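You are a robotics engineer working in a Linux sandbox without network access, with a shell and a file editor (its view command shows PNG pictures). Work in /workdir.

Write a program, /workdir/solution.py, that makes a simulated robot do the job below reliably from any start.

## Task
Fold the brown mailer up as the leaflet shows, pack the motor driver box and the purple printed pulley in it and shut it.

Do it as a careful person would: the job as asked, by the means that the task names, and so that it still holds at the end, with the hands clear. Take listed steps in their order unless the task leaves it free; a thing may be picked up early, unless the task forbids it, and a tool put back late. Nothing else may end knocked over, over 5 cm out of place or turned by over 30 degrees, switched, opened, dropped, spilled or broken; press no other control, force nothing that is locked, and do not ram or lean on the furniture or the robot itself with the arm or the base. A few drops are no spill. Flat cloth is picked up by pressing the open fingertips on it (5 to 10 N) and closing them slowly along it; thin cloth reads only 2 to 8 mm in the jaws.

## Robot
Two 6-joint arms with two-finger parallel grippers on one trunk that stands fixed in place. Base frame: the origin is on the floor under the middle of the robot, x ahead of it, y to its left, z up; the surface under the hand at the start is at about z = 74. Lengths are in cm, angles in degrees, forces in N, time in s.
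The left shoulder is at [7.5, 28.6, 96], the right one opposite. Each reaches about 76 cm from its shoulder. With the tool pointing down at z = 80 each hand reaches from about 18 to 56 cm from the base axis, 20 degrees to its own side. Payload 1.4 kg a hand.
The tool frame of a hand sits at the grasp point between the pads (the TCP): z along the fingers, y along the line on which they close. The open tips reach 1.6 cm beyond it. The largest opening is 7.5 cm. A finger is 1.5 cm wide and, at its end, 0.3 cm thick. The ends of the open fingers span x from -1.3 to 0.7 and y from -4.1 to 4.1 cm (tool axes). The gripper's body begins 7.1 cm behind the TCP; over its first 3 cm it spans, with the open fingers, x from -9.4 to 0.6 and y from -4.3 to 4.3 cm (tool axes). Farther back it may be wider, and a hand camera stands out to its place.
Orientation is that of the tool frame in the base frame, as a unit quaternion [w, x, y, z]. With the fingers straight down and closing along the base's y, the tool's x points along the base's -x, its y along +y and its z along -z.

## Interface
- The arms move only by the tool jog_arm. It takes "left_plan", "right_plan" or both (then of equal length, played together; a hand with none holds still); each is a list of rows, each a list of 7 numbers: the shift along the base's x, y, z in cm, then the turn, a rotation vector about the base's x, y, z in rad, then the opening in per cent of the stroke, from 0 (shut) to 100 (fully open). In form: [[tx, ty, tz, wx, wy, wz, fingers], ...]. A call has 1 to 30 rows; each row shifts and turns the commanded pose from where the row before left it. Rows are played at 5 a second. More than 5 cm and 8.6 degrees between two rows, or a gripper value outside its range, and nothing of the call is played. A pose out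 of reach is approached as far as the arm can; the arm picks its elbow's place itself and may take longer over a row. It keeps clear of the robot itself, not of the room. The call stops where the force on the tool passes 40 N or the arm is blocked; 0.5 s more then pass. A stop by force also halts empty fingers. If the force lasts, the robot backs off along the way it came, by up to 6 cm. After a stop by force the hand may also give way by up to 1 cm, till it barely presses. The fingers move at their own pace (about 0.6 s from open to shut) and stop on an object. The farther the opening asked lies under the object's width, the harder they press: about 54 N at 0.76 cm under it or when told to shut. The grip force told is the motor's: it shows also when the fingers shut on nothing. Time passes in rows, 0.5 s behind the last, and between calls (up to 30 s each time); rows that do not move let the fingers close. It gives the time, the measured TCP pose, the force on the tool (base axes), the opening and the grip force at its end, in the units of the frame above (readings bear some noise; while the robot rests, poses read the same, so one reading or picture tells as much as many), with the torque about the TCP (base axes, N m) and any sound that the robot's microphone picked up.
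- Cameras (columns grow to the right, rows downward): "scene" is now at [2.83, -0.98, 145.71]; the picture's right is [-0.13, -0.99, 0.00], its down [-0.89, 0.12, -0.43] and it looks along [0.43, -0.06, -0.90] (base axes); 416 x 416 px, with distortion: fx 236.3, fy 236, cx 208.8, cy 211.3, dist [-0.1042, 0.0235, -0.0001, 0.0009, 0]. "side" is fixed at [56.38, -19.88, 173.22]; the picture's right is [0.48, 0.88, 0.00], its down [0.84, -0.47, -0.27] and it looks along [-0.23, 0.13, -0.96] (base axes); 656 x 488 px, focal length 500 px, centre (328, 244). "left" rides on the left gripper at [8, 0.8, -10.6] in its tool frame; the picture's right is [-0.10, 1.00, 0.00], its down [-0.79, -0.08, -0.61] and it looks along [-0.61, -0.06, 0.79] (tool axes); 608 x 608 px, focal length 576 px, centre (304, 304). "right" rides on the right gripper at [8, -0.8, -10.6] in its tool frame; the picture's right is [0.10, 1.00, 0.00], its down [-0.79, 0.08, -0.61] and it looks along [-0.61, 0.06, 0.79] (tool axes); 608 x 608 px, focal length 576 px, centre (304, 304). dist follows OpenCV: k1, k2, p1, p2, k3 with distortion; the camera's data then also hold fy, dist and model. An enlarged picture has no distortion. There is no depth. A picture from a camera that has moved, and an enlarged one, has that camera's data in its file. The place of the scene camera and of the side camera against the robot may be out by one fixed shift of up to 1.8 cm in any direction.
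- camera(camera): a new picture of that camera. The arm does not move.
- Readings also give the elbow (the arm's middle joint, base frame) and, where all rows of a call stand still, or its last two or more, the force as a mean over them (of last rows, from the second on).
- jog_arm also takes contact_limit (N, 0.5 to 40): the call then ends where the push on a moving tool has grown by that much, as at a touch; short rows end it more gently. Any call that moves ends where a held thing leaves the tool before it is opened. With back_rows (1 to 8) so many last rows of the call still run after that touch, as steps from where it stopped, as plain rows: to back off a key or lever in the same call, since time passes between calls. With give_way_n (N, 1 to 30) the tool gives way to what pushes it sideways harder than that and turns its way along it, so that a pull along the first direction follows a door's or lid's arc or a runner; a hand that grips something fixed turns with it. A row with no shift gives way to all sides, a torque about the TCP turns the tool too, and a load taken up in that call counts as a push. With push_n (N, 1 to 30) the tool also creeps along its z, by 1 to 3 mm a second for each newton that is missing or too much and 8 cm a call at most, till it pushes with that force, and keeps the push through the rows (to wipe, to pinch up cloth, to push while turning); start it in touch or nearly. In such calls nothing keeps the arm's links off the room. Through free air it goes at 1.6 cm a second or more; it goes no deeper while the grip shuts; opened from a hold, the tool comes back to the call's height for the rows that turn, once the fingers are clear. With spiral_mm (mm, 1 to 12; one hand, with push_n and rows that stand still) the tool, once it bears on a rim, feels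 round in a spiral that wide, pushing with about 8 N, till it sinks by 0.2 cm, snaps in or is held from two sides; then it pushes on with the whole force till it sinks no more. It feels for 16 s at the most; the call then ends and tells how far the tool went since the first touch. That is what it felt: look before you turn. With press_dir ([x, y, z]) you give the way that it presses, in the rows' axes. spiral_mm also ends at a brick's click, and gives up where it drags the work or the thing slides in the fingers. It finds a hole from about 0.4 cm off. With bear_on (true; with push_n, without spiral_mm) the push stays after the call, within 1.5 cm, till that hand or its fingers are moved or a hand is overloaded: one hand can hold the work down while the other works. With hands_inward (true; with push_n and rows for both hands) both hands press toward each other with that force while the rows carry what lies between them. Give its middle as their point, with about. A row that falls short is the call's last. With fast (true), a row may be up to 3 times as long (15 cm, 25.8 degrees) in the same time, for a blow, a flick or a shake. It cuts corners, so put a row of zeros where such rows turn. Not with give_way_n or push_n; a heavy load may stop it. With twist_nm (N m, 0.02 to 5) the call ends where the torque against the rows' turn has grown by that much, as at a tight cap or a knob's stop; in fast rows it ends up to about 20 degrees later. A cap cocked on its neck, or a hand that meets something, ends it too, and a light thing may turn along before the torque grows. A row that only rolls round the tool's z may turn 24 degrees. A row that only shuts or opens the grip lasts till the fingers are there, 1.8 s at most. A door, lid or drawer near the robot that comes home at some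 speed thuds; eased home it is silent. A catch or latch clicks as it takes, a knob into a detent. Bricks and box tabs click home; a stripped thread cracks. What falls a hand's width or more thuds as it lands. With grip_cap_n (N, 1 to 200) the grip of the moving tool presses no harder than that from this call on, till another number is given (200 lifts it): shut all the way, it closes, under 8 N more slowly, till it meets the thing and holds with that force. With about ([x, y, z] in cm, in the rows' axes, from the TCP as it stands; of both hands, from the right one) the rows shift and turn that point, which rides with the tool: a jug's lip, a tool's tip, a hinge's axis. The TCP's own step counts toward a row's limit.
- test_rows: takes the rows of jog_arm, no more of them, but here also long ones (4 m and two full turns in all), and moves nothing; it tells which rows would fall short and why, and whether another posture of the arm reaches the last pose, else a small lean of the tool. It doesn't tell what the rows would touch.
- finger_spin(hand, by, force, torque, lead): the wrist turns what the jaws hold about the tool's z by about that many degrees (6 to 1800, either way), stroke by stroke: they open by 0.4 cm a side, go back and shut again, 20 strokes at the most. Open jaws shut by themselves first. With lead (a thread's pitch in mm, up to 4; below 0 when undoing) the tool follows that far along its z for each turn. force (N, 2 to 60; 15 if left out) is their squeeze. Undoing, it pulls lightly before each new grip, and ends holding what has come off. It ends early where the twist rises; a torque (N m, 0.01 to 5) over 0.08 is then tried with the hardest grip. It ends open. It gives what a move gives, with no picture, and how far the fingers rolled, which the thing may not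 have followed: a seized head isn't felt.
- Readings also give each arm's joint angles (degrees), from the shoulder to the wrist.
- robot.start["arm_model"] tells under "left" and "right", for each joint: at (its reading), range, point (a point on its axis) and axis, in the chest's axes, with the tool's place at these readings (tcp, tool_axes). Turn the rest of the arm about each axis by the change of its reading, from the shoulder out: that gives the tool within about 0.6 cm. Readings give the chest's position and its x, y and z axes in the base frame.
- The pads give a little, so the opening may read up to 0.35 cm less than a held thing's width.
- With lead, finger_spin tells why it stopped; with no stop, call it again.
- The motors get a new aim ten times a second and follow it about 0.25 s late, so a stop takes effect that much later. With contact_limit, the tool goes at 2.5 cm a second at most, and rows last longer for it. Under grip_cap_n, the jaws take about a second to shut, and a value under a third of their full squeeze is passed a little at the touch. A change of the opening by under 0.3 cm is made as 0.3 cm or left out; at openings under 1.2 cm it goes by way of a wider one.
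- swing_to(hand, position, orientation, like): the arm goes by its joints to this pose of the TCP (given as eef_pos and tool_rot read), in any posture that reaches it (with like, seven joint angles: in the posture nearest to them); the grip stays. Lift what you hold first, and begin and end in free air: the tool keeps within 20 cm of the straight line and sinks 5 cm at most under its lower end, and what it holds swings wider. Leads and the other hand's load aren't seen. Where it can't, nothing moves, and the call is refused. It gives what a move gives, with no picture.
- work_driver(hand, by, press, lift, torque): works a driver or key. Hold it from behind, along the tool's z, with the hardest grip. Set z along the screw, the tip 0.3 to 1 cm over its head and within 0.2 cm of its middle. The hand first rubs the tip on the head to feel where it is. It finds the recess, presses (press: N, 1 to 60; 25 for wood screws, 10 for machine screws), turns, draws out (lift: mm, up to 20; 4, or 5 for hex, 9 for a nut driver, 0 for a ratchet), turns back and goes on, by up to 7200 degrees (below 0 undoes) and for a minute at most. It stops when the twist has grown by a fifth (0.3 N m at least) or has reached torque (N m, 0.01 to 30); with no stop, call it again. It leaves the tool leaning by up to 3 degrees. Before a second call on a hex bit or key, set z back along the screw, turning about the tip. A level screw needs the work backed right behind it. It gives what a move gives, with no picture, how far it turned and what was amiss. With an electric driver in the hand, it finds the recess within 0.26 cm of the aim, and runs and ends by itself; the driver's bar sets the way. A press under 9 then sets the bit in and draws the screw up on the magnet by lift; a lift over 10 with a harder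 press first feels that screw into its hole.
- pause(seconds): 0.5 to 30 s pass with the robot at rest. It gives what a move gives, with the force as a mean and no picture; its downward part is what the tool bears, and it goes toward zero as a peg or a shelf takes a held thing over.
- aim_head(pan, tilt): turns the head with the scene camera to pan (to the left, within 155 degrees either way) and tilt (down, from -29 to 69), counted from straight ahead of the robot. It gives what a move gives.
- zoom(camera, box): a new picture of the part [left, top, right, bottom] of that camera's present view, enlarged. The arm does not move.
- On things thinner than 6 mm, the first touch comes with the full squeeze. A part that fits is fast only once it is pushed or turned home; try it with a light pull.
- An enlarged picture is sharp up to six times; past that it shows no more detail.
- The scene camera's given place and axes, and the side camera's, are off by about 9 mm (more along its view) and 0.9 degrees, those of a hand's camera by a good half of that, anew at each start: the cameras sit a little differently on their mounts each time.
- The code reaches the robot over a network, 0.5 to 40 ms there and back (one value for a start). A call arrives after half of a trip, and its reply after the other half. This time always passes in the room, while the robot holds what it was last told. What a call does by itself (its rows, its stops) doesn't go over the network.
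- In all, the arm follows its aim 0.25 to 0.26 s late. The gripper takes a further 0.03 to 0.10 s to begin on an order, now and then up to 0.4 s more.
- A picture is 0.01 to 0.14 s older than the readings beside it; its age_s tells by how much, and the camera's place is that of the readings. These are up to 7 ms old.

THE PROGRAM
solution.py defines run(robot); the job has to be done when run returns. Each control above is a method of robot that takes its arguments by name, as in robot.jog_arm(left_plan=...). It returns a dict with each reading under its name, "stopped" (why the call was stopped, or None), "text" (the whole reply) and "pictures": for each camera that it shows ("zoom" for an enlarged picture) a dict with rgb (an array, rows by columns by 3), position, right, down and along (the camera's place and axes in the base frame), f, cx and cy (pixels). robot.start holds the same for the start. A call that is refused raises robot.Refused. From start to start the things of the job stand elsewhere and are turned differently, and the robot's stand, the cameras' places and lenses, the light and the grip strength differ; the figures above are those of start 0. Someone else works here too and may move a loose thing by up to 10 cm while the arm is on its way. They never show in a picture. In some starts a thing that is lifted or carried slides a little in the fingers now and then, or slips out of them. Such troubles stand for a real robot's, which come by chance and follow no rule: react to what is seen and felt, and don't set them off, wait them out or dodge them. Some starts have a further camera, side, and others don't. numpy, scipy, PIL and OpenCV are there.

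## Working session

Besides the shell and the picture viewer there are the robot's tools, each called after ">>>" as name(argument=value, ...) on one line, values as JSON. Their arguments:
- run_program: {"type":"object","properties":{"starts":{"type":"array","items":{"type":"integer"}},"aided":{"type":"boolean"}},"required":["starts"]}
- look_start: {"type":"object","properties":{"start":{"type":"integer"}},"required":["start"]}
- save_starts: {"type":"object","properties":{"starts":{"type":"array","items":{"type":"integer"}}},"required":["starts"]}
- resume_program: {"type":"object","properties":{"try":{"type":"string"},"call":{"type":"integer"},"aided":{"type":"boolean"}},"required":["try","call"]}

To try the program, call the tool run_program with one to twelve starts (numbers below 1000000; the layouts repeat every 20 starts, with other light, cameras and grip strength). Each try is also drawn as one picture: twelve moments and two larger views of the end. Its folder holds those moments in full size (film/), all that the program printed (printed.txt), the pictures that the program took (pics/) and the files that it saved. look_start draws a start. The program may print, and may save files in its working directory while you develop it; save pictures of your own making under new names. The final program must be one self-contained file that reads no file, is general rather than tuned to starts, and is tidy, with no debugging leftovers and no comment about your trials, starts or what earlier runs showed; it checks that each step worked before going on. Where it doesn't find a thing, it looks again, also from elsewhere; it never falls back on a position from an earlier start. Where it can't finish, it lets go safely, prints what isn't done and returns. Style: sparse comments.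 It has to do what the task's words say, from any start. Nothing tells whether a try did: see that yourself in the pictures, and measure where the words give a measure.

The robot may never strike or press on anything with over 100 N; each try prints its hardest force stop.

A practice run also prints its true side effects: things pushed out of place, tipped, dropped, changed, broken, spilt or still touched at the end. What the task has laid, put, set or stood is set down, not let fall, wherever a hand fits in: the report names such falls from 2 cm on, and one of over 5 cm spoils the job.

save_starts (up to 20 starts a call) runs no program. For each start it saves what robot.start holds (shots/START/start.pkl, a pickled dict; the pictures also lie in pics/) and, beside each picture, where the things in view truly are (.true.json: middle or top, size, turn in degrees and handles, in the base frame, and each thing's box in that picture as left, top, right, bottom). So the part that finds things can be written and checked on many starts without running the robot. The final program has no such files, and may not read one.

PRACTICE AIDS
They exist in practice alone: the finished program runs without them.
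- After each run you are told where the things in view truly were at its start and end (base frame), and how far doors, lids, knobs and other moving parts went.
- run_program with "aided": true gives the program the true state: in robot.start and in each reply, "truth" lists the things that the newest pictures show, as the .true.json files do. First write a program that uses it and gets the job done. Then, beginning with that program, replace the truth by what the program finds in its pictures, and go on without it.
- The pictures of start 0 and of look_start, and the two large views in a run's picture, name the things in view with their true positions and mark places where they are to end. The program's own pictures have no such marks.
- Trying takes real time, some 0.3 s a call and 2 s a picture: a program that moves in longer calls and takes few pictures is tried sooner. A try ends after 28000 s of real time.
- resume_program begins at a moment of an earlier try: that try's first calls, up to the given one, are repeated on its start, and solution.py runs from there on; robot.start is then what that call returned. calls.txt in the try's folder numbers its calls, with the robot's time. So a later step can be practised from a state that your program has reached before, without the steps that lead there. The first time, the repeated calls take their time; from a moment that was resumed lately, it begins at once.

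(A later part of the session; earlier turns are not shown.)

```bash
cd /workdir && cp final.py solution.py && echo none > dev/until && cut -c1-230 runs/128_start253/log.txt | grep -v "tip\[" | tail -70
```

```text
140 press_152: back=83 | r 7.0,-3.7,18.0 e0.2,-0.2,-0.1 r0,-0,-0 F6,1,1 w0.0 f+/tuck*@3 f-/tuck*@3
141 press_153: back=116 | r 0.2,-5.1,9.0 e0.4,-0.1,-0.0 r1,-1,-0 F3,-0,1 w0.0 f+/lid*@1 f+/Rwing0.2@4 f-/lid*@1
142 press_154: | r 1.9,-3.0,4.3 e0.3,-0.0,0.4 r0,-1,0 F-5,-4,2 w0.0 f+/back0.2@1 f+/lid*@2 f-/lid*@5 body/lid*@9 body/tuck*@10
143 press_156: back=138 Lbe=-3 Rbe=-3 | r -0.2,-3.0,2.8 e1.9,1.8,1.9 r4,-4,1 F1,1,7 w0.0 f+/lid*@2 f-/lid*@2
144 press_156: back=142 Lbe=-11 Rbe=-11 | r -0.7,-3.1,2.4 e3.8,3.0,3.1 r7,-8,0 F2,1,11 w0.0 f+/lid*@2 f-/lid*@2
145 press_160: M36.6,-0.8,-4 back=81 Lbe=-1 Rbe=-1 | r 11.6,-17.0,17.4 e-0.0,-0.1,0.0 r-0,-1,0 F-4,1,-2 w0.0 
146 releas19: | l -0.6,18.9,3.8 e-0.2,-0.1,-0.2 r-0,1,-0 F1,-0,-2 w7.5 
148 look raise_back d0.1 y0 q0.83 Lbear-29/-1 Rbear-29/-1
149 look raise_back d0.1 y0 q0.83 Lbear-29/-1 Rbear-29/-1
150 =raise_back: M36.6,-0.8,-4 back=81 lid=6 Rwing=35 
CK raise_back call 150 clock 227 real 137
151 raise_188: | r 3.1,-13.7,16.5 e0.0,-0.0,0.1 r0,1,-0 F3,-0,1 w6.0 
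152 raise_189: | r 5.3,-9.6,11.4 e-0.2,-0.1,0.0 r-0,0,0 F-4,-3,0 w6.0 
153 raise_190: M38.6,-1.6,3 back=88 | r 2.3,-9.1,11.5 e-0.1,0.0,0.1 r0,0,-0 F-0,-1,0 w0.2 f+/Rwing0.2@3
154 raise_203: M39.8,-0.5,-7 z0.9 t10 back=67 Rwing=27 Router=2 | r 9.8,-9.2,10.7 e1.0,0.2,1.1 r1,-3,-0 F-7,-1,3 w0.2 f-/Rwing*@3
155 raise_205: M37.4,0.1,-8 z2.8 t30 lid=9 Rwing=31 | r 13.7,-8.9,8.7 e-0.7,0.4,1.0 r2,-1,-1 F-12,-1,-1 w0.2 f+/Rwing*@1 f-/Rwing0.1@2
156 look raise_front d0.1 y0 q0.72 Lbear-29/-1 Rbear-29/-1
158 raise_210: M37.5,0.0,-8 z2.6 t29 | l -6.4,6.1,6.7 e-0.2,0.2,-0.0 r-0,0,0 F-2,1,2 w7.5 
159 raise_211: M37.7,-0.3,-8 z2.9 t33 front=29 | l -4.8,5.9,7.7 e0.4,-0.2,0.4 r-1,-1,0 F-3,2,3 w0.2 f+/front*@2 f+/Lfear*@5 f-/front0.1@3 f-/Lfear0.2@5
160 raise_219: M37.4,-0.3,-9 z0.1 t2 back=79 front=87 lid=17 Rwing=24 | l -5.5,5.8,2.5 e0.8,-0.3,0.3 r-1,-2,-0 F-1,-1,2 w0.2 f+/front*@1 f+/Lfear0.1@4 f-/front*@2 f-/Lfear0.1@5 | r 4.0,-9.7,11.3 e-0.5,-0.6,-0.1 r-1,2,-0 F1,-0,1 w0
161 raise_220: M37.5,-0.3,-9 | l -5.7,5.8,2.1 e2.1,-1.4,1.2 r-4,-4,-1 F3,-2,5 w0.2 f+/front*@2 f+/Lfear*@5 f-/front*@3 f-/Lfear0.1@5
162 look raise_front d0.1 y1 q0.85 back85/78 lid8/16 Lbear-20/-1 Rbear-20/-1
163 raise_226: back=87 lid=9 Rwing=-28 | r 5.7,-10.0,11.6 e-0.3,-0.4,0.2 r-2,0,-1 F-4,0,2 w0.2 f+/Rwing*@2 f-/Rwing*@2
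164 raise_227: back=81 Rwing=-4 | r 5.5,-9.9,11.6 e-0.7,-0.3,0.2 r-0,2,-0 F5,-1,4 w0.2 f+/Rwing*@2
165 raise_228: lid=6 | r 6.3,-9.7,11.7 e-0.0,-0.0,0.3 r0,0,-0 F1,-0,1 w4.0 
166 raise_229: | r 6.3,-14.5,15.9 e-0.3,0.1,-0.4 r-1,0,0 F3,0,-1 w4.0 
167 look raise_front d0.1 y1 q0.87 Lbear-20/-1 Rbear-20/-1
168 =raise_front: M37.5,-0.3,-9 back=80 front=86 lid=6 Rwing=-4 Router=2? 
CK raise_front call 168 clock 256 real 61
169 steady12: M38.4,-1.8,-1 | l -5.7,5.7,2.1 e0.5,-0.0,0.6 r-1,-1,-0 F-3,3,4 w0.2 f+/front*@2 f+/Lfear*@5 f-/front0.1@3 f-/Lfear0.2@5
170 steady12: | l -5.7,5.8,2.0 e1.7,-1.1,1.8 r-3,-4,-1 F-3,3,10 w0.2 f+/front*@2 f+/Lfear*@5 f-/front0.1@3 f-/Lfear0.2@5
171 look settle d0.1 y0 q0.86 Lbear-20/-1 Rbear-20/-1
172 =set_box: M38.4,-1.8,-1 back=78 front=87 lid=5 Rwing=-4 Router=2? 
CK set_box call 172 clock 260 real 9
174 sweep_38: | r 9.3,-10.8,1.5 e0.2,-0.1,0.3 r0,-1,0 F1,-1,0 w0.0 
175 sweep_39: | r 2.5,-11.1,2.3 e-0.1,-0.1,-0.2 r0,0,0 F3,-2,-1 w0.0 
176 sweep_40: | r 1.9,-9.3,2.4 e-0.0,-0.1,-0.1 r0,0,0 F2,-1,-1 w0.0 f+/Rbear0.2@4
177 sweep_41: | r 2.2,-13.8,6.2 e-0.2,-0.0,-0.3 r-0,1,0 F-0,2,-3 w0.0 
179 sweep_38: | r 4.6,-12.9,2.1 e-0.0,-0.3,0.0 r0,-0,0 F-3,-3,2 w0.0 
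180 sweep_39: | r 2.8,-6.7,2.6 e0.1,-0.1,0.2 r0,-0,0 F-4,-4,2 w0.0 
181 sweep_40: back=75 | r 4.5,-5.5,2.2 e0.0,-0.2,0.1 r0,-0,0 F-4,-2,1 w0.0 
182 sweep_41: | r 2.4,-13.6,6.3 e-0.0,0.1,-0.1 r-0,-0,-0 F2,2,-3 w0.0 
184 sweep_38: | r -7.4,-12.4,1.9 e0.1,-0.1,0.2 r0,-0,-0 F-2,-2,2 w0.0 
185 sweep_39: M38.5,-1.7,0 Rfe=117 | r -3.0,-7.2,1.9 e-0.3,-0.4,-0.1 r-1,0,-0 F0,-2,1 w0.0 f+/Rfear*@1 f-/Rfear*@2
186 sweep_40: Rfe=143 | r -3.9,-5.8,1.8 e0.4,-0.3,-0.1 r-1,-1,-0 F3,-1,-0 w0.0 f+/Rfear*@2 f-/front*@5 f-/Rfear*@3
187 sweep_41: Rfe=73 | r -2.7,-13.9,5.5 e-0.3,-0.1,-0.4 r-0,0,0 F2,1,-2 w0.0 
188 fold_e53: M38.5,-1.8,0 r-8.7,9.3 | r -1.9,-23.9,8.9 e0.1,-0.0,-0.0 r-0,-0,0 F-2,1,2 w0.0 
189 look fold_ears d0.1 y0 q0.91 Lbear-20/-1
191 sweep_38: | r 9.4,-10.8,1.1 e0.3,-0.1,0.2 r0,-1,0 F-1,-0,3 w0.0 
192 sweep_39: | r 2.7,-11.1,2.5 e0.0,-0.1,-0.2 r-0,0,0 F2,-1,-1 w0.0 
193 sweep_40: | r 2.1,-9.1,2.6 e0.0,-0.0,-0.1 r-0,0,0 F2,-0,-2 w0.0 
194 sweep_41: | r 2.4,-13.7,6.3 e-0.1,0.1,-0.3 r-0,0,0 F-1,1,-2 w0.0 
196 sweep_38: | r 4.5,-12.8,2.0 e-0.2,-0.2,-0.1 r0,-0,0 F-2,-2,3 w0.0 
197 sweep_39: | r 2.9,-6.7,2.7 e0.1,-0.0,0.1 r0,-0,0 F-2,-2,1 w0.0 
198 sweep_40: back=72 | r 4.7,-5.4,2.1 e0.0,-0.1,-0.0 r0,-0,0 F-1,-2,1 w0.0 
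199 sweep_41: | r 2.6,-13.8,6.7 e0.1,-0.1,-0.0 r0,-0,-0 F2,1,-0 w0.0 
200 fold_e53: r-9.2,9.4 | r -1.6,-23.8,8.8 e0.0,0.1,-0.0 r-1,-0,0 F-3,3,0 w0.0 
201 look fold_ears d0.1 y0 q0.92 Lbear-20/-1
203 sweep_38: | r 9.4,-10.8,1.1 e0.3,-0.0,0.4 r-0,-0,0 F2,-2,2 w0.0 
204 sweep_39: | r 2.8,-11.1,2.6 e0.0,-0.1,-0.2 r-0,0,-0 F5,-2,-3 w0.0 
205 sweep_40: | r 2.3,-9.3,2.9 e0.0,-0.1,-0.1 r-0,0,-0 F2,-0,-0 w0.0 
206 sweep_41: | r 2.6,-13.7,6.5 e-0.0,0.1,-0.3 r-0,0,0 F-1,0,-1 w0.0 
208 sweep_38: | r 4.5,-12.8,2.2 e-0.2,-0.2,0.0 r0,0,0 F-2,-2,2 w0.0 
209 sweep_39: | r 3.0,-6.7,2.8 e-0.0,-0.0,0.1 r0,-0,0 F-2,-1,1 w0.0 
210 sweep_40: | r 4.8,-5.3,2.2 e0.0,-0.0,0.1 r0,-0,0 F-1,-2,0 w0.0 
211 sweep_41: | r 2.6,-13.7,6.6 e-0.0,0.1,-0.2 r0,0,-0 F0,1,-2 w0.0 
212 fold_e53: r-9.2,9.5 | r -1.5,-23.8,8.9 e0.1,0.1,0.0 r-1,-0,0 F2,-1,0 w0.0 
213 look fold_ears d0.1 y0 q0.91 Lbear-20/-1
FAIL ears17 fold_ears56 Failed('the right ears would not stay folded')
213 error: 
```

```bash
cd /workdir && cut -c1-200 runs/128_start253/log.txt | sed -n '/slide_to_work call/,/^140 /p' | head -60; cat dev/tools.py | head -90
```

```text
CK slide_to_work call 104 clock 130 real 28
106 look hold d0.1 y0 q0.90
107 hold14: | l -0.5,19.0,0.0 e2.7,-1.6,2.3 r-5,-5,-0 F1,1,14 w7.5 f+/T-0.4 f+/Linner*@0 f-/T-0.3 f-/Linner*@0
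108 look hold d0.1 y0 q0.90
109 press_151: | r 22.8,-16.6,5.8 e-0.1,0.2,0.2 r-0,-0,1 F-6,1,2 w0.0 
110 press_152: M37.1,-0.7,-3 z1.3 t6 back=76 Louter=2 lid=13 | r 7.4,-3.6,17.7 e0.6,-0.1,-0.4 r-0,-1,-1 F7,1,0 w0.0 f+/tuck*@2 f-/tuck*@2
111 press_153: M37.0,-0.8,-3 back=110 Louter=-0 | r 0.7,-4.6,9.4 e0.9,0.3,0.4 r1,-2,-0 F7,2,-0 w0.0 f+/lid*@2 f+/Rwing0.2@4 f-/lid*@1
112 press_154: lid=8 | r 2.2,-2.6,4.6 e0.6,0.3,0.6 r1,-2,-0 F-4,-3,1 w0.0 f+/lid*@3 f-/lid*@6 body/lid*@9 body/tuck*@11
113 press_156: back=136 | r 0.4,-3.2,2.5 e2.6,1.6,1.6 r4,-6,0 F2,2,4 w0.0 f+/back*@2 f+/lid*@2 f-/lid*@3
114 press_156: back=140 Lbe=-7 Rbe=-7 | r -0.1,-3.2,2.1 e4.5,2.8,2.8 r6,-9,0 F5,2,11 w0.0 f+/back*@2 f+/lid*@2 f-/lid*@3
115 press_160: M36.9,-0.8,-4 back=74 Lbe=-1 Rbe=-1 | r 11.9,-16.7,17.4 e-0.0,-0.0,0.0 r-0,-1,-0 F4,-1,1 w0.0 
116 releas19: M36.9,-0.8,-3 | l -0.7,19.0,3.7 e-0.3,0.1,-0.3 r-0,0,0 F0,-1,-2 w7.5 
118 look raise_back d0.1 y-0 q0.81 lid-0/6 Lbear-29/-1 Rbear-29/-1
119 look raise_back d0.1 y-0 q0.81 Lbear-29/-1 Rbear-29/-1
121 look hold d0.1 y-0 q0.79 Lbear-29/-1 Rbear-29/-1
122 hold14: | l -0.4,19.1,0.0 e2.7,-1.4,2.2 r-5,-5,0 F2,1,15 w7.5 f+/T-0.4 f+/Linner*@0 f-/T-0.3 f-/Linner*@0
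123 look hold d0.1 y-0 q0.79 Lbear-29/-1 Rbear-29/-1
124 press_151: | r 13.0,-17.2,16.3 e-0.1,-0.1,-0.4 r-0,0,0 F6,-1,0 w0.0 
125 press_152: back=83 | r 6.9,-3.6,17.9 e0.2,-0.1,-0.3 r0,-0,-0 F7,-0,1 w0.0 f+/tuck*@2 f-/tuck*@2
126 press_153: back=116 | r 0.2,-4.8,9.0 e0.6,0.1,-0.0 r1,-1,-0 F5,-0,2 w0.0 f+/lid*@2 f+/Rwing0.1@4 f-/lid*@1
127 press_154: | r 1.8,-3.0,4.4 e0.4,0.0,0.4 r1,-1,-0 F-2,-2,1 w0.0 f+/back0.3@1 f+/lid*@2 f-/lid*@5 body/lid*@9 body/tuck*@10
128 press_156: back=137 Lbe=-3 Rbe=-3 | r 0.2,-3.4,2.4 e2.5,1.4,1.5 r4,-6,0 F5,2,5 w0.0 f+/back*@2 f+/lid*@2 f-/lid*@3
129 press_156: back=141 Lbe=-8 Rbe=-8 | r -0.2,-3.5,2.1 e4.4,2.6,2.8 r6,-9,0 F2,-0,9 w0.0 f+/back0.1@2 f+/lid*@2 f-/lid*@3
130 press_160: M36.7,-0.8,-4 back=79 Lbe=-1 Rbe=-1 | r 11.7,-16.6,17.4 e-0.1,0.2,0.0 r-0,-1,-0 F-8,2,-1 w0.0 
131 releas19: | l -0.7,19.0,3.6 e-0.1,-0.1,-0.4 r-0,1,0 F4,1,-3 w7.5 
133 look raise_back d0.1 y1 q0.82 Lbear-29/-1 Rbear-29/-1
134 look raise_back d0.1 y1 q0.82 Lbear-29/-1 Rbear-29/-1
136 look hold d0.1 y1 q0.81 Lbear-29/-1 Rbear-29/-1
137 hold14: | l -0.5,19.1,0.0 e2.8,-1.4,2.2 r-5,-5,0 F0,-1,15 w7.5 f+/T-0.4 f+/Linner*@0 f-/T-0.3 f-/Linner*@0
138 look hold d0.1 y1 q0.81 Lbear-29/-1 Rbear-29/-1
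139 press_151: | r 12.1,-16.8,16.8 e0.0,0.1,-0.4 r-0,0,0 F5,-1,-0 w0.0 
140 press_152: back=83 | r 7.0,-3.7,18.0 e0.2,-0.2,-0.1 r0,-0,-0 F6,1,1 w0.0 f+/tuck*@3 f-/tuck*@3
from harness import *
from job import *
import job, geo
def true_angles():
    out={}
    for n,t in SPY[0].T.items():
        if 'now' not in t: continue
        w=n.split(); side={'left':LEFT,'right':RIGHT}.get(w[0]); r=' '.join(w[1:] if side else w)
        r={'front wall':'front','back wall':'back','tuck flap':'tuck','lid wing':'wing','outer wall':'outer','wall top':'top','inner wall':'inner'}.get(r,r)
        k=(r,side) if side else r
        if k in PANELS: out[k]=t['now']
    return out
def f1(v,n=1): return ','.join(f'{x:.{n}f}' for x in v)
class Dev:
    """mixin: logs each move, truth-based look"""
    loud=True
    def true_card(s):
        a,b=s.link; t=true_place(); o=b.point(*a.local(t.origin)); A=true_angles(); tilt=SPY[0].T['brown mailer']['tilt']
        if tilt>14 and A.get('front',0)<70: A['base']=tilt; A['back']=A.get('back',0)-tilt; o=o-rot(Z,t.yaw)[:,0]*WALL_U*(1-cos(tilt))
        return Card(o[0],o[1],t.yaw-a.yaw+b.yaw,A)
    def picture(s,point,half):
        s.view=super().picture(point,half); s.half=half; return s.view
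    def look(s,*a):
        f=sys._getframe(1)
        while f.f_code.co_name in('stayed','approach'): f=f.f_back
        tag=f.f_code.co_name; prior=s.card.bent(*a); s.quality=0
        try: return super().look(*a)
        finally:
            c=s.true_card(); v=s.view; os.makedirs('v',exist_ok=True); d=np.linalg.norm(c.place.origin-s.card.place.origin)
            pickle.dump((v.rgb.astype(np.uint8),v.f,v.centre,v.eye,v.axes,c,{k:tuple(s.arms.read(k)) for k in NAME},prior,s.card,a),open(f'v/{SPY[0].n:03d}_{tag}.pkl','wb'))
            off=[f'{geo.pname(k)}{s.card.angles[k]:.0f}/{x:.0f}' for k,x in c.angles.items() if abs(x-s.card.angles[k])>(6 if k in('back','lid','base','tuck') else 12)]
            odd=d>0.6 or s.quality<0.7 or s.half!=26
            log(f"{SPY[0].n} {'LOOK' if odd else 'look'} {tag} d{d:.1f} y{s.card.place.yaw-c.place.yaw:.0f} q{s.quality:.2f}",*(['wide'] if s.half!=26 else []),*off)
    def keep(s,v):
        os.makedirs('v',exist_ok=True); c=s.true_card()
        pickle.dump((v.rgb.astype(np.uint8),v.f,v.centre,v.eye,v.axes,c,s.card),open(f'v/{SPY[0].n:03d}_beside.pkl','wb'))
        return 'est %.0f,%.0f true %.0f,%.0f'%(s.card.angles['lid'],s.card.angles['tuck'],c.angles['lid'],c.angles['tuck'])
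    def find(s,kind):
        p=super().find(kind); t=SPY[0].T[kind.name]; a,b=s.link; o=b.point(*a.local(vec(*t['centre'])))
        log(f"{SPY[0].n} find {kind.name[:5]} {f1(p.origin[:2])} off{f1((p.origin-o)[:2])} y{(p.yaw-t['yaw']+a.yaw-b.yaw+90)%180-90:.0f}"); return p
    def report(s,name,sides):
        a=s.arms; c=s.true_card(); R=s.card.place.R.T; out=[]
        for k in sides:
            r=a.read(k); p=r.p+r.R@(vec(0.6,-k*r.gap/2,1.6) if name[:4] in('fold','stee') else vec(*TIP)); F=R@vec(*a.now[NAME[k]+'_force'])
            if name[:4] in('fold','stee'): T=c.frame('tuck'); out.append('r%.1f,%.1f'%tuple((T.R.T@(p-T.p)-(TUCK_U,0,0))[::2]))
            out.append(f"| {NAME[k][0]} {f1(c.place.local(p))} e{f1(R@a.lag(k))} r{f1(R@np.degrees(turn_between(a.aim[k].R,r.R)),0)} F{f1(F,0)} w{r.gap:.1f} {geo.contacts(k,r,c)}")
        truth(name,' '.join(out))
        with open('rec.pkl','ab') as f: pickle.dump((SPY[0].n,name,c,{k:tuple(a.read(k)) for k in NAME}),f)
    def both(s,goals,*a,**k):
        f=sys._getframe(1)
        if f.f_code.co_name=='go': f=f.f_back
        try: super().both(goals,*a,**k)
        finally:
            name=f.f_code.co_name
            if name in s.LOUD: s.report(f'{name[:6]}{f.f_lineno}',goals)
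            if f'{name}{f.f_lineno}' in s.PICS or name in s.PICS: s.pic(name[:6])
    LOUD=(); PICS=()
    def pic(s,name,u=3,v=0,half=22,cams=('scene',)):
        t=true_place(); snap(name,t.point(u,v,3),half,cams)
```

```bash
cd /workdir && cut -c1-260 runs/128_start253/log.txt | sed -n '1,/slide_to_work call/p' | head -75
```

```text
blank [34.57 -4.24 74.  ] 13.966934436274697 0.9459656 0.9971255842648762 [-0.78 -0.51 -1.27] [ 0.32 -0.88  0.09]
gains [1.01 0.97 1.02] [1.02 0.98 1.  ]
mount [  8.78   0.64 -11.56] [0.88 0.76 0.59 0.78 0.79 0.59 0.91 0.85 0.92 0.67]
gains [1.01 0.97 1.02] [1.03 0.98 0.99]
mount [  7.89  -0.87 -10.71] [0.97 0.81 0.88 0.72 0.93 0.91 0.83 0.91 0.96 0.87 0.91]
misses [0.16 0.24 0.19 0.09 0.13 0.16 0.11 0.23 0.23 0.21 0.79 0.32 0.88 0.3  0.44 0.85 0.79 0.84 0.25 0.29 1.17] [-0.62 -0.98 -0.78 -0.81] sag [0.1  0.1  0.08 0.79 0.26 0.63] [ 0.1  -0.07  0.22  0.67 -0.83  0.64]
53 =calibrate: M36.7,-3.3,15 
CK calibrate call 53 clock 52 real 58
54 look choose_lane d0.0 y0 q0.95
57 find motor 46.8,26.2 off-0.4,-0.2 y1
59 find purpl 47.9,-30.1 off0.1,0.5 y3
60 =choose_lane: M36.7,-3.3,15 
CK choose_lane call 60 clock 54 real 4
62 look hold d0.0 y-0 q0.96
63 hold14: | l 5.9,10.9,0.1 e2.0,-2.4,2.2 r-5,-4,-0 F2,-1,11 w3.5 f+/T-0.2 f+/Lbear*@0 f-/T-0.2 f-/Louter*@0
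64 look hold d0.0 y0 q0.96
66 look hold d0.0 y-0 q0.95
67 hold14: | r 4.9,-11.1,-0.8 e1.1,0.6,1.4 r2,-2,0 F3,-1,5 w3.5 f+/T-1.3 f+/Rbear*@1 f-/T-1.1 f-/Router*@1
68 look hold d0.0 y-0 q0.96
69 square42: M31.1,-2.4,2 | l 5.2,10.9,0.2 e4.0,-3.4,2.4 r-8,-7,0 F4,-1,8 w3.5 f+/T-0.2 f+/Lbear*@0 f-/T-0.1 f-/Louter*@0 | r 3.1,-11.4,-0.7 e3.5,0.2,1.2 r1,-7,0 F6,-4,5 w3.5 f+/T-1.1 f+/Rbear0.1@2 f+/Router*@1 f-/T-0.9 f-/Router*@1
70 releas19: M31.0,-2.4,2 | l 5.2,11.1,3.8 e-0.1,0.2,-0.4 r0,0,0 F-0,1,-2 w3.5  | r 3.0,-11.5,3.0 e-0.3,-0.1,-0.3 r-0,0,-0 F-0,-1,-4 w3.5 
72 look square_up d0.1 y1 q0.93
73 =square_up: M31.0,-2.4,2 
CK square_up call 73 clock 76 real 30
75 look hold d0.1 y1 q0.92
76 hold14: | l 15.8,5.4,-0.5 e6.1,-5.5,7.1 r-13,-11,-0 F4,0,23 w7.5 f+/T-1.0 f+/lid*@1 f-/T-0.8 f-/back0.1@1 f-/lid*@1
77 look hold d0.1 y1 q0.92
79 pry_wi61: | r 17.3,-12.6,-0.4 e-0.0,-0.0,0.3 r0,0,-0 F-2,-0,1 w4.5 f+/T-1.0 f-/T+0.1 f-/Rwing*@0 | l 15.7,5.4,-0.5 e6.1,-5.5,7.1 r-14,-11,-0 F3,-0,22 w7.5 f+/T-1.0 f+/lid*@1 f-/T-0.8 f-/back0.0@1 f-/lid*@1
80 pry_wi62: | r 17.1,-9.9,-0.7 e0.2,-0.4,0.2 r-1,-1,-0 F0,-1,0 w4.5 f+/T-1.4 f+/Rwing*@2 f-/T-0.1 f-/lid*@0 | l 15.8,5.1,-0.4 e6.0,-4.8,7.1 r-12,-11,0 F-1,2,22 w7.5 f+/T-0.9 f+/lid*@1 f-/T-0.7 f-/back0.2@1 f-/lid*@1
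81 pry_wi63: Rwing=9 | r 16.8,-8.1,0.3 e0.5,-6.4,-2.3 r-13,0,-3 F-8,-14,1 w4.6 f+/T-0.5 f+/Rwing*@1 | l 15.9,4.8,-0.2 e5.7,-1.7,6.3 r-6,-9,3 F-2,7,23 w7.5 f+/T-0.7 f+/lid*@1 f-/T-0.5 f-/back0.3@1 f-/lid*@0
82 pry_wi68: Rwing=81 | r 16.5,-2.5,5.2 e-0.1,-1.3,0.4 r-4,-0,-0 F-1,0,2 w4.5  | l 15.9,4.8,-0.2 e5.7,-1.7,6.3 r-6,-9,3 F-2,8,23 w7.5 f+/T-0.7 f+/lid*@1 f-/T-0.5 f-/back0.3@1 f-/lid*@0
83 pry_wi72: Rwing=46 | r 17.7,-11.9,4.9 e-0.1,0.2,-0.2 r0,0,0 F-9,-1,-0 w4.5  | l 15.8,5.3,-0.5 e6.1,-5.5,7.2 r-14,-11,-0 F-1,1,24 w7.5 f+/T-1.0 f+/lid*@1 f-/T-0.8 f-/back0.1@1 f-/lid*@1
84 releas19: | l 15.8,5.4,3.0 e0.1,0.1,-0.5 r0,0,0 F-1,0,-2 w7.5 
85 leave_96: | r 18.1,-18.9,6.1 e0.0,-0.1,0.1 r-1,-0,-0 F-1,0,0 w3.9 
86 look leave_wing d0.1 y1 q0.93
88 look hold d0.1 y1 q0.88
89 hold14: | l 2.5,1.8,0.1 e3.1,-4.6,3.9 r-10,-6,-1 F-2,2,18 w2.5 f+/T-0.3 f+/base*@0 f-/T-0.2 f-/base*@0
90 look hold d0.0 y1 q0.88
92 pinch_88: Rwing=42 | r 18.1,-8.8,1.1 e0.2,-0.1,0.3 r0,-1,-0 F-0,-0,1 w1.5 f+/T+0.3 f+/Rwing0.3@1
93 pinch_93: M31.1,-2.5,3 lid=3 Rwing=45 | r 17.8,-8.3,1.8 e0.2,0.5,0.8 r3,2,-2 F-0,1,1 w0.2 f+/Rwing*@2
94 =take_wing: M31.1,-2.5,3 lid=3 Rwing=45 
CK take_wing call 94 clock 114 real 47
95 slide_125: M31.3,-2.6,5 z0.4 t3 back=67 Lfe=2 Louter=2 lid=10 Rwing=40 | r 6.1,-8.8,11.8 e-0.4,0.3,-0.0 r3,4,-2 F3,-1,-1 w0.2 f+/Rwing0.3@3
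96 slide_126: M31.4,-2.6,6 back=37 lid=18 | r 11.6,-9.2,9.1 e-1.0,0.3,-0.1 r-0,1,1 F-7,0,3 w0.2 f+/Rwing*@1 f-/Rwing0.3@2
97 releas19: M31.7,-2.3,4 lid=16 | l 2.0,1.9,3.6 e-0.1,0.2,-0.5 r0,1,-0 F1,1,-1 w2.5 
98 slide_128: M31.8,-2.3,4 | l 2.7,19.3,8.4 e0.1,-0.1,-0.2 r0,0,0 F5,-2,-1 w7.5 
99 slide_131: M36.2,-1.6,0 back=40 Louter=0 lid=13 Rwing=37 | r 11.5,-9.1,9.2 e-0.7,0.3,0.1 r1,2,1 F-4,2,2 w0.2 f+/Rwing*@2
100 slide_133: M37.1,-0.8,-3 back=32 lid=11 Rwing=26 | r 13.6,-9.5,7.8 e-0.1,0.1,0.6 r1,0,-0 F-5,1,2 w0.2 f+/Rwing*@2 f-/Rwing*@2
101 slide_134: M37.0,-0.8,-3 back=27 lid=5 Rwing=34 | r 13.6,-9.4,7.9 e-0.2,0.2,0.7 r1,0,-0 F0,0,0 w4.0 f+/Rwing0.2@0
102 slide_135: | r 13.3,-14.7,9.6 e-0.2,0.1,-0.4 r-0,0,-0 F-5,3,1 w4.0 
103 look slide_to_work d0.1 y0 q0.89
104 =slide_to_work: M37.0,-0.8,-3 back=27? lid=5 Rwing=34 
CK slide_to_work call 104 clock 130 real 28
```

```bash
cd /workdir && grep -h "^mount" runs/*/log.txt | cut -c1-30 | sort | uniq | awk '{print}' | tr -d '[]' | awk '{printf "%s,%s,%s  ", $2,$3,$4} END{print ""}' | fold -w 200; echo; for f in $(grep -l "^misses" runs/*/log.txt | tail -28); do echo -n "$(echo $f | cut -d/ -f2) "; grep -h "^misses" $f | python3 -c "
import sys,re,numpy as np
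for l in sys.stdin:
    g=[np.array(list(map(float,x.split()))) for x in re.findall(r'\[([^\]]*)\]',l)]
    print('n%d mean%.2f max%.2f'%(len(g[0]),g[0].mean(),g[0].max()),*[str(x) for x in g[1:]])
"; done; ls dev/*.py | tr '\n' ' '; ls runs/128_start253/pics | head -60 | tr '\n' ' '
```

```text
7.12,1.16,-10.09  7.23,-0.85,-10.5  7.25,-0.64,-10.56  7.27,-1.17,-10.6  7.39,0.36,-10.2  7.42,-0.65,-10.87  7.44,-0.89,-10.32  7.46,-0.89,-10.28  7.46,-0.89,-10.31  7.47,-0.88,-10.3  7.47,-1.08,-10.3
8  7.48,0.34,-10.4  7.49,0.32,-10.4  7.49,0.34,-10.39  7.49,1.43,-10.46  7.5,0.33,-10.39  7.5,0.34,-10.4  7.51,-0.26,-10.22  7.51,-0.29,-10.21  7.51,-1.04,-10.91  7.52,-0.28,-10.21  7.53,-0.27,-10.19 
 7.54,-0.25,-10.2  7.57,-0.96,-10.86  7.57,-0.98,-10.86  7.58,0.81,-10.33  7.58,-0.96,-10.86  7.59,0.3,-10.53  7.69,-0.94,-10.27  7.7,-0.9,-10.27  7.7,-0.93,-10.27  7.71,-0.91,-10.26  7.71,-0.92,-10.2
7  7.73,0.68,-10.01  7.76,0.9,-10.21  7.76,-0.91,-10.78  7.76,-1.52,-10.71  7.77,0.9,-10.2  7.78,0.89,-10.19  7.78,0.9,-10.19  7.79,-0.3,-10.22  7.81,0.07,-10.55  7.81,-1.48,-10.26  7.82,-0.4,-10.  7.
83,-0.95,-10.75  7.85,0.66,-10.4  7.88,0.54,-10.57  7.88,0.96,-10.32  7.88,0.98,-10.31  7.88,-0.56,-10.22  7.89,0.54,-10.57  7.89,-0.87,-10.71  7.9,0.28,-10.42  7.9,0.72,-10.48  7.91,0.67,-10.38  7.91
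,-1.04,-10.46  7.92,0.51,-11.33  7.92,-1.04,-10.45  7.92,-1.06,-10.19  7.93,0.71,-10.87  7.93,-0.29,-10.96  7.94,0.33,-10.52  7.94,0.77,-10.9  7.94,-0.81,-10.3  7.95,0.98,-10.55  7.95,1.15,-10.99  7.9
6,0.35,-10.51  7.96,0.96,-10.56  7.96,-0.85,-10.67  7.99,-0.67,-10.9  8.,-0.66,-10.9  8.01,0.63,-10.56  8.01,0.93,-11.28  8.03,1.2,-10.32  8.04,0.69,-10.49  8.04,0.85,-10.85  8.04,-1.24,-10.3  8.05,0.
03,-11.08  8.05,0.04,-11.07  8.05,0.87,-10.84  8.05,-0.34,-10.45  8.06,0.05,-11.07  8.06,0.06,-11.08  8.07,0.68,-10.68  8.07,1.17,-10.5  8.07,1.31,-10.82  8.07,-0.28,-10.14  8.07,-0.31,-11.05  8.08,-0
.27,-10.13  8.08,-0.33,-11.05  8.1,-0.77,-11.  8.1,-0.84,-10.35  8.1,-0.84,-10.64  8.11,-0.83,-10.64  8.12,0.91,-10.56  8.13,0.84,-10.65  8.13,-0.62,-10.96  8.18,0.73,-10.43  8.19,0.7,-10.42  8.19,-0.
85,-10.4  8.21,-0.38,-11.05  8.27,1.17,-10.91  8.27,1.18,-10.89  8.27,1.18,-10.9  8.27,1.18,-10.91  8.28,1.17,-10.9  8.28,-0.1,-10.89  8.29,-0.09,-10.88  8.29,-0.1,-10.88  8.29,-0.67,-10.76  8.31,-0.0
9,-10.86  8.31,-0.1,-10.87  8.32,-0.59,-11.24  8.32,-1.12,-10.88  8.33,-1.16,-10.49  8.34,-0.58,-11.23  8.34,-0.58,-11.24  8.34,-0.59,-11.24  8.34,-0.6,-11.23  8.38,-0.54,-10.07  8.39,0.34,-11.1  8.39
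,0.36,-11.1  8.39,-0.81,-10.33  8.39,-1.09,-10.41  8.4,0.34,-11.1  8.4,-0.54,-10.06  8.41,-0.51,-10.82  8.41,-0.84,-10.32  8.42,1.17,-10.66  8.42,-0.82,-10.31  8.42,-0.83,-10.31  8.43,-0.82,-10.32  8.
44,0.89,-10.77  8.45,-0.84,-10.28  8.46,0.62,-10.83  8.52,0.26,-10.37  8.52,0.43,-10.83  8.55,0.27,-10.34  8.55,0.78,-10.29  8.56,0.29,-10.34  8.57,0.25,-10.34  8.57,0.26,-10.33  8.64,0.41,-11.23  8.7
6,-0.61,-10.86  8.78,0.64,-11.56  6.9,0.37,-9.34  6.98,-0.57,-9.78  7.15,0.21,-9.61  7.15,0.45,-9.79  7.47,-0.6,-9.72  7.58,-0.55,-9.42  7.64,1.11,-9.99  7.64,1.12,-9.98  7.64,1.13,-9.99  7.66,1.11,-9
.97  7.66,1.14,-9.97  7.67,1.14,-9.97  7.75,0.71,-9.94  7.82,-1.38,-9.49  7.83,-1.37,-9.47  7.83,-1.38,-9.48  7.84,1.03,-9.88  7.84,-1.38,-9.48  7.84,-1.39,-9.45  7.9,0.91,-9.97  8.12,0.13,-9.94  8.14
,0.11,-9.93  8.14,0.13,-9.93  8.15,0.11,-9.92  

088_start6 n19 mean0.18 max0.34 [-1.63  1.53  0.07  1.21] [0.1  0.1  0.12 0.54 0.56 0.64] [0.1  0.09 0.11 0.74 0.18 0.67]
088_start7 n18 mean0.15 max0.30 [ 3.15  2.38 -0.15 -0.12] [0.1  0.06 0.13 0.72 0.1  0.64] [0.1  0.1  0.1  0.65 0.39 0.66]
090_start40 n20 mean0.17 max0.32 [ 0.38  1.3  -0.13 -0.69] [0.1  0.11 0.11 0.67 0.39 0.64] [0.1  0.11 0.11 0.62 0.45 0.65]
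090_start41 n19 mean0.23 max1.03 [ 1.08 -0.12 -0.58  1.81] [ 0.1   0.02  0.14  0.82 -0.05  0.61] [0.1  0.1  0.09 0.71 0.31 0.63]
090_start42 n19 mean0.26 max1.10 [ 1.23  2.01 -0.18  1.14] [ 0.1  -0.02  0.15  0.54  0.6   0.6 ] [0.1  0.07 0.14 0.6  0.01 0.59]
090_start44 n19 mean0.15 max0.30 [-0.11  1.91  0.01 -0.21] [0.1  0.06 0.11 0.61 0.43 0.61] [0.1  0.05 0.09 0.85 0.38 0.67]
090_start45 n20 mean0.19 max0.41 [-0.5  -0.37 -0.1   1.  ] [0.1  0.1  0.1  0.69 0.54 0.62] [0.1  0.1  0.12 0.88 0.08 0.65]
090_start52 n21 mean0.16 max0.32 [-0.38 -1.63 -0.1  -2.15] [0.1  0.04 0.13 0.81 0.29 0.62] [0.1  0.11 0.1  0.53 0.41 0.64]
090_start57 n20 mean0.17 max0.35 [ 1.82  0.01 -0.31 -0.14] [0.1  0.07 0.12 0.73 0.16 0.68] [0.1  0.08 0.11 0.5  0.41 0.65]
098_start200 n19 mean0.18 max0.36 [ 0.74 -0.41 -0.09  1.22] [0.1  0.14 0.11 0.57 0.26 0.61] [0.1  0.13 0.13 0.61 0.44 0.64]
098_start206 n19 mean0.16 max0.27 [-0.89  0.33  0.04  1.04] [0.1  0.12 0.12 0.51 0.53 0.64] [0.1  0.1  0.1  0.6  0.24 0.67]
098_start208 n24 mean0.33 max0.85 [-1.29 -0.9  -0.14  2.51] [0.1  0.09 0.17 0.46 0.63 0.67] [0.1  0.08 0.1  0.66 0.59 0.61]
100_start200 n19 mean0.15 max0.29 [ 0.82 -0.47 -0.1   1.12] [0.1  0.14 0.11 0.62 0.34 0.62] [0.1  0.13 0.12 0.65 0.41 0.64]
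100_start208 n24 mean0.15 max0.27 [-1.39 -0.73 -0.02  2.77] [0.1  0.1  0.1  0.61 0.56 0.59] [0.1  0.07 0.09 0.63 0.64 0.63]
100_start210 n19 mean0.22 max0.54 [-1.76 -1.22 -0.28 -1.32] [0.1  0.1  0.12 0.74 0.35 0.64] [0.1  0.12 0.13 0.64 0.5  0.64]
100_start211 n22 mean0.18 max1.05 [ 1.3  -0.12 -0.19 -1.39] [0.1  0.12 0.1  0.55 0.35 0.61] [0.1  0.09 0.11 0.7  0.48 0.61]
100_start212 n21 mean0.15 max0.28 [-0.44 -1.76 -0.01 -2.23] [0.1  0.05 0.12 0.78 0.25 0.62] [0.1  0.11 0.1  0.61 0.24 0.65]
100_start213 n19 mean0.18 max0.40 [ 2.19  0.26 -0.35 -0.26] [0.1  0.09 0.11 0.69 0.18 0.65] [0.1  0.05 0.12 0.7  0.2  0.65]
100_start214 n20 mean0.17 max0.32 [ 0.37  1.64 -0.32  0.54] [0.1  0.12 0.1  0.68 0.57 0.63] [0.1  0.02 0.13 0.87 0.53 0.64]
100_start215 n20 mean0.26 max1.60 [ 0.25  2.99 -0.11  0.49] [0.1  0.05 0.1  0.65 0.55 0.58] [0.1  0.08 0.12 0.68 0.13 0.63]
100_start216 n21 mean0.16 max0.28 [-2.17  1.51 -0.17  1.19] [0.1  0.1  0.1  0.65 0.71 0.61] [0.1  0.11 0.12 0.74 0.24 0.6 ]
100_start217 n21 mean0.18 max0.39 [ 2.36 -0.81 -0.4   0.25] [ 0.1   0.1   0.1   0.71 -0.18  0.64] [0.1  0.05 0.11 0.51 0.2  0.6 ]
100_start218 n21 mean0.22 max1.27 [ 1.14  2.07 -0.21 -0.64] [ 0.1   0.06  0.14  0.83 -0.08  0.59] [0.1  0.1  0.1  0.68 0.46 0.65]
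100_start219 n21 mean0.17 max0.32 [ 0.73  1.81 -0.31  1.28] [0.1  0.12 0.09 0.65 0.48 0.64] [0.1  0.03 0.14 0.75 0.13 0.62]
111_start229 n21 mean0.17 max0.44 [0.39 1.   0.04 0.98] [0.1  0.09 0.11 0.66 0.24 0.6 ] [0.1  0.08 0.11 0.57 0.19 0.62]
121_start242 n19 mean0.14 max0.25 [ 0.9   1.18 -0.18  1.8 ] [0.1  0.09 0.09 0.61 0.33 0.63] [0.1  0.07 0.11 0.79 0.25 0.64]
121_start246 n17 mean0.16 max0.31 [ 0.43  0.9  -0.02  1.07] [0.1  0.1  0.12 0.63 0.54 0.65] [0.1  0.07 0.1  0.71 0.32 0.66]
128_start253 n21 mean0.41 max1.17 [-0.62 -0.98 -0.78 -0.81] [0.1  0.1  0.08 0.79 0.26 0.63] [ 0.1  -0.07  0.22  0.67 -0.83  0.64]
dev/base.py dev/bench.py dev/build.py dev/cal1.py dev/cal2.py dev/cal3.py dev/chk_mount.py dev/chk_mount2.py dev/col.py dev/draw.py dev/dry.py dev/dry_all.py dev/dry_fold.py dev/dry_lid.py dev/ed.py dev/est.py dev/exp.py dev/exp_a.py dev/exp_b.py dev/exp_base.py dev/exp_c.py dev/exp_cal.py dev/exp_g.py dev/exp_old.py dev/exp_p.py dev/final_run110.py dev/final_run119.py dev/fric.py dev/geo.py dev/guard_exp.py dev/guardfit.py dev/guardfit2.py dev/harness.py dev/lid_v116.py dev/lk.py dev/lk2.py dev/lk3.py dev/lk4.py dev/lk5.py dev/lk6.py dev/lk7.py dev/ortho.py dev/ov.py dev/sheet.py dev/show.py dev/stub.py dev/sum.py dev/t_edge.py dev/t_lidest.py dev/t_pinch.py dev/t_side.py dev/tab.py dev/tabs.py dev/th1.py dev/tips.py dev/tk.py dev/tools.py 000_left.json 000_left.png 000_right.json 000_right.png 000_scene.json 000_scene.png 000_side.json 000_side.png 003_scene.json 003_scene.png 004_zoom.json 004_zoom.png 005_zoom.json 005_zoom.png 006_zoom.json 006_zoom.png 007_zoom.json 007_zoom.png 008_zoom.json 008_zoom.png 010_left.json 010_left.png 012_left.json 012_left.png 015_left.json 015_left.png 017_left.json 017_left.png 019_left.json 019_left.png 021_left.json 021_left.png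 024_left.json 024_left.png 026_left.json 026_left.png 028_left.json 028_left.png 031_left.json 031_left.png 035_right.json 035_right.png 037_right.json 037_right.png 039_right.json 039_right.png 042_right.json 042_right.png 044_right.json 044_right.png 046_right.json 046_right.png 048_right.json 048_right.png 051_right.json 051_right.png 053_right.json 053_right.png 055_right.json 055_right.png 
```

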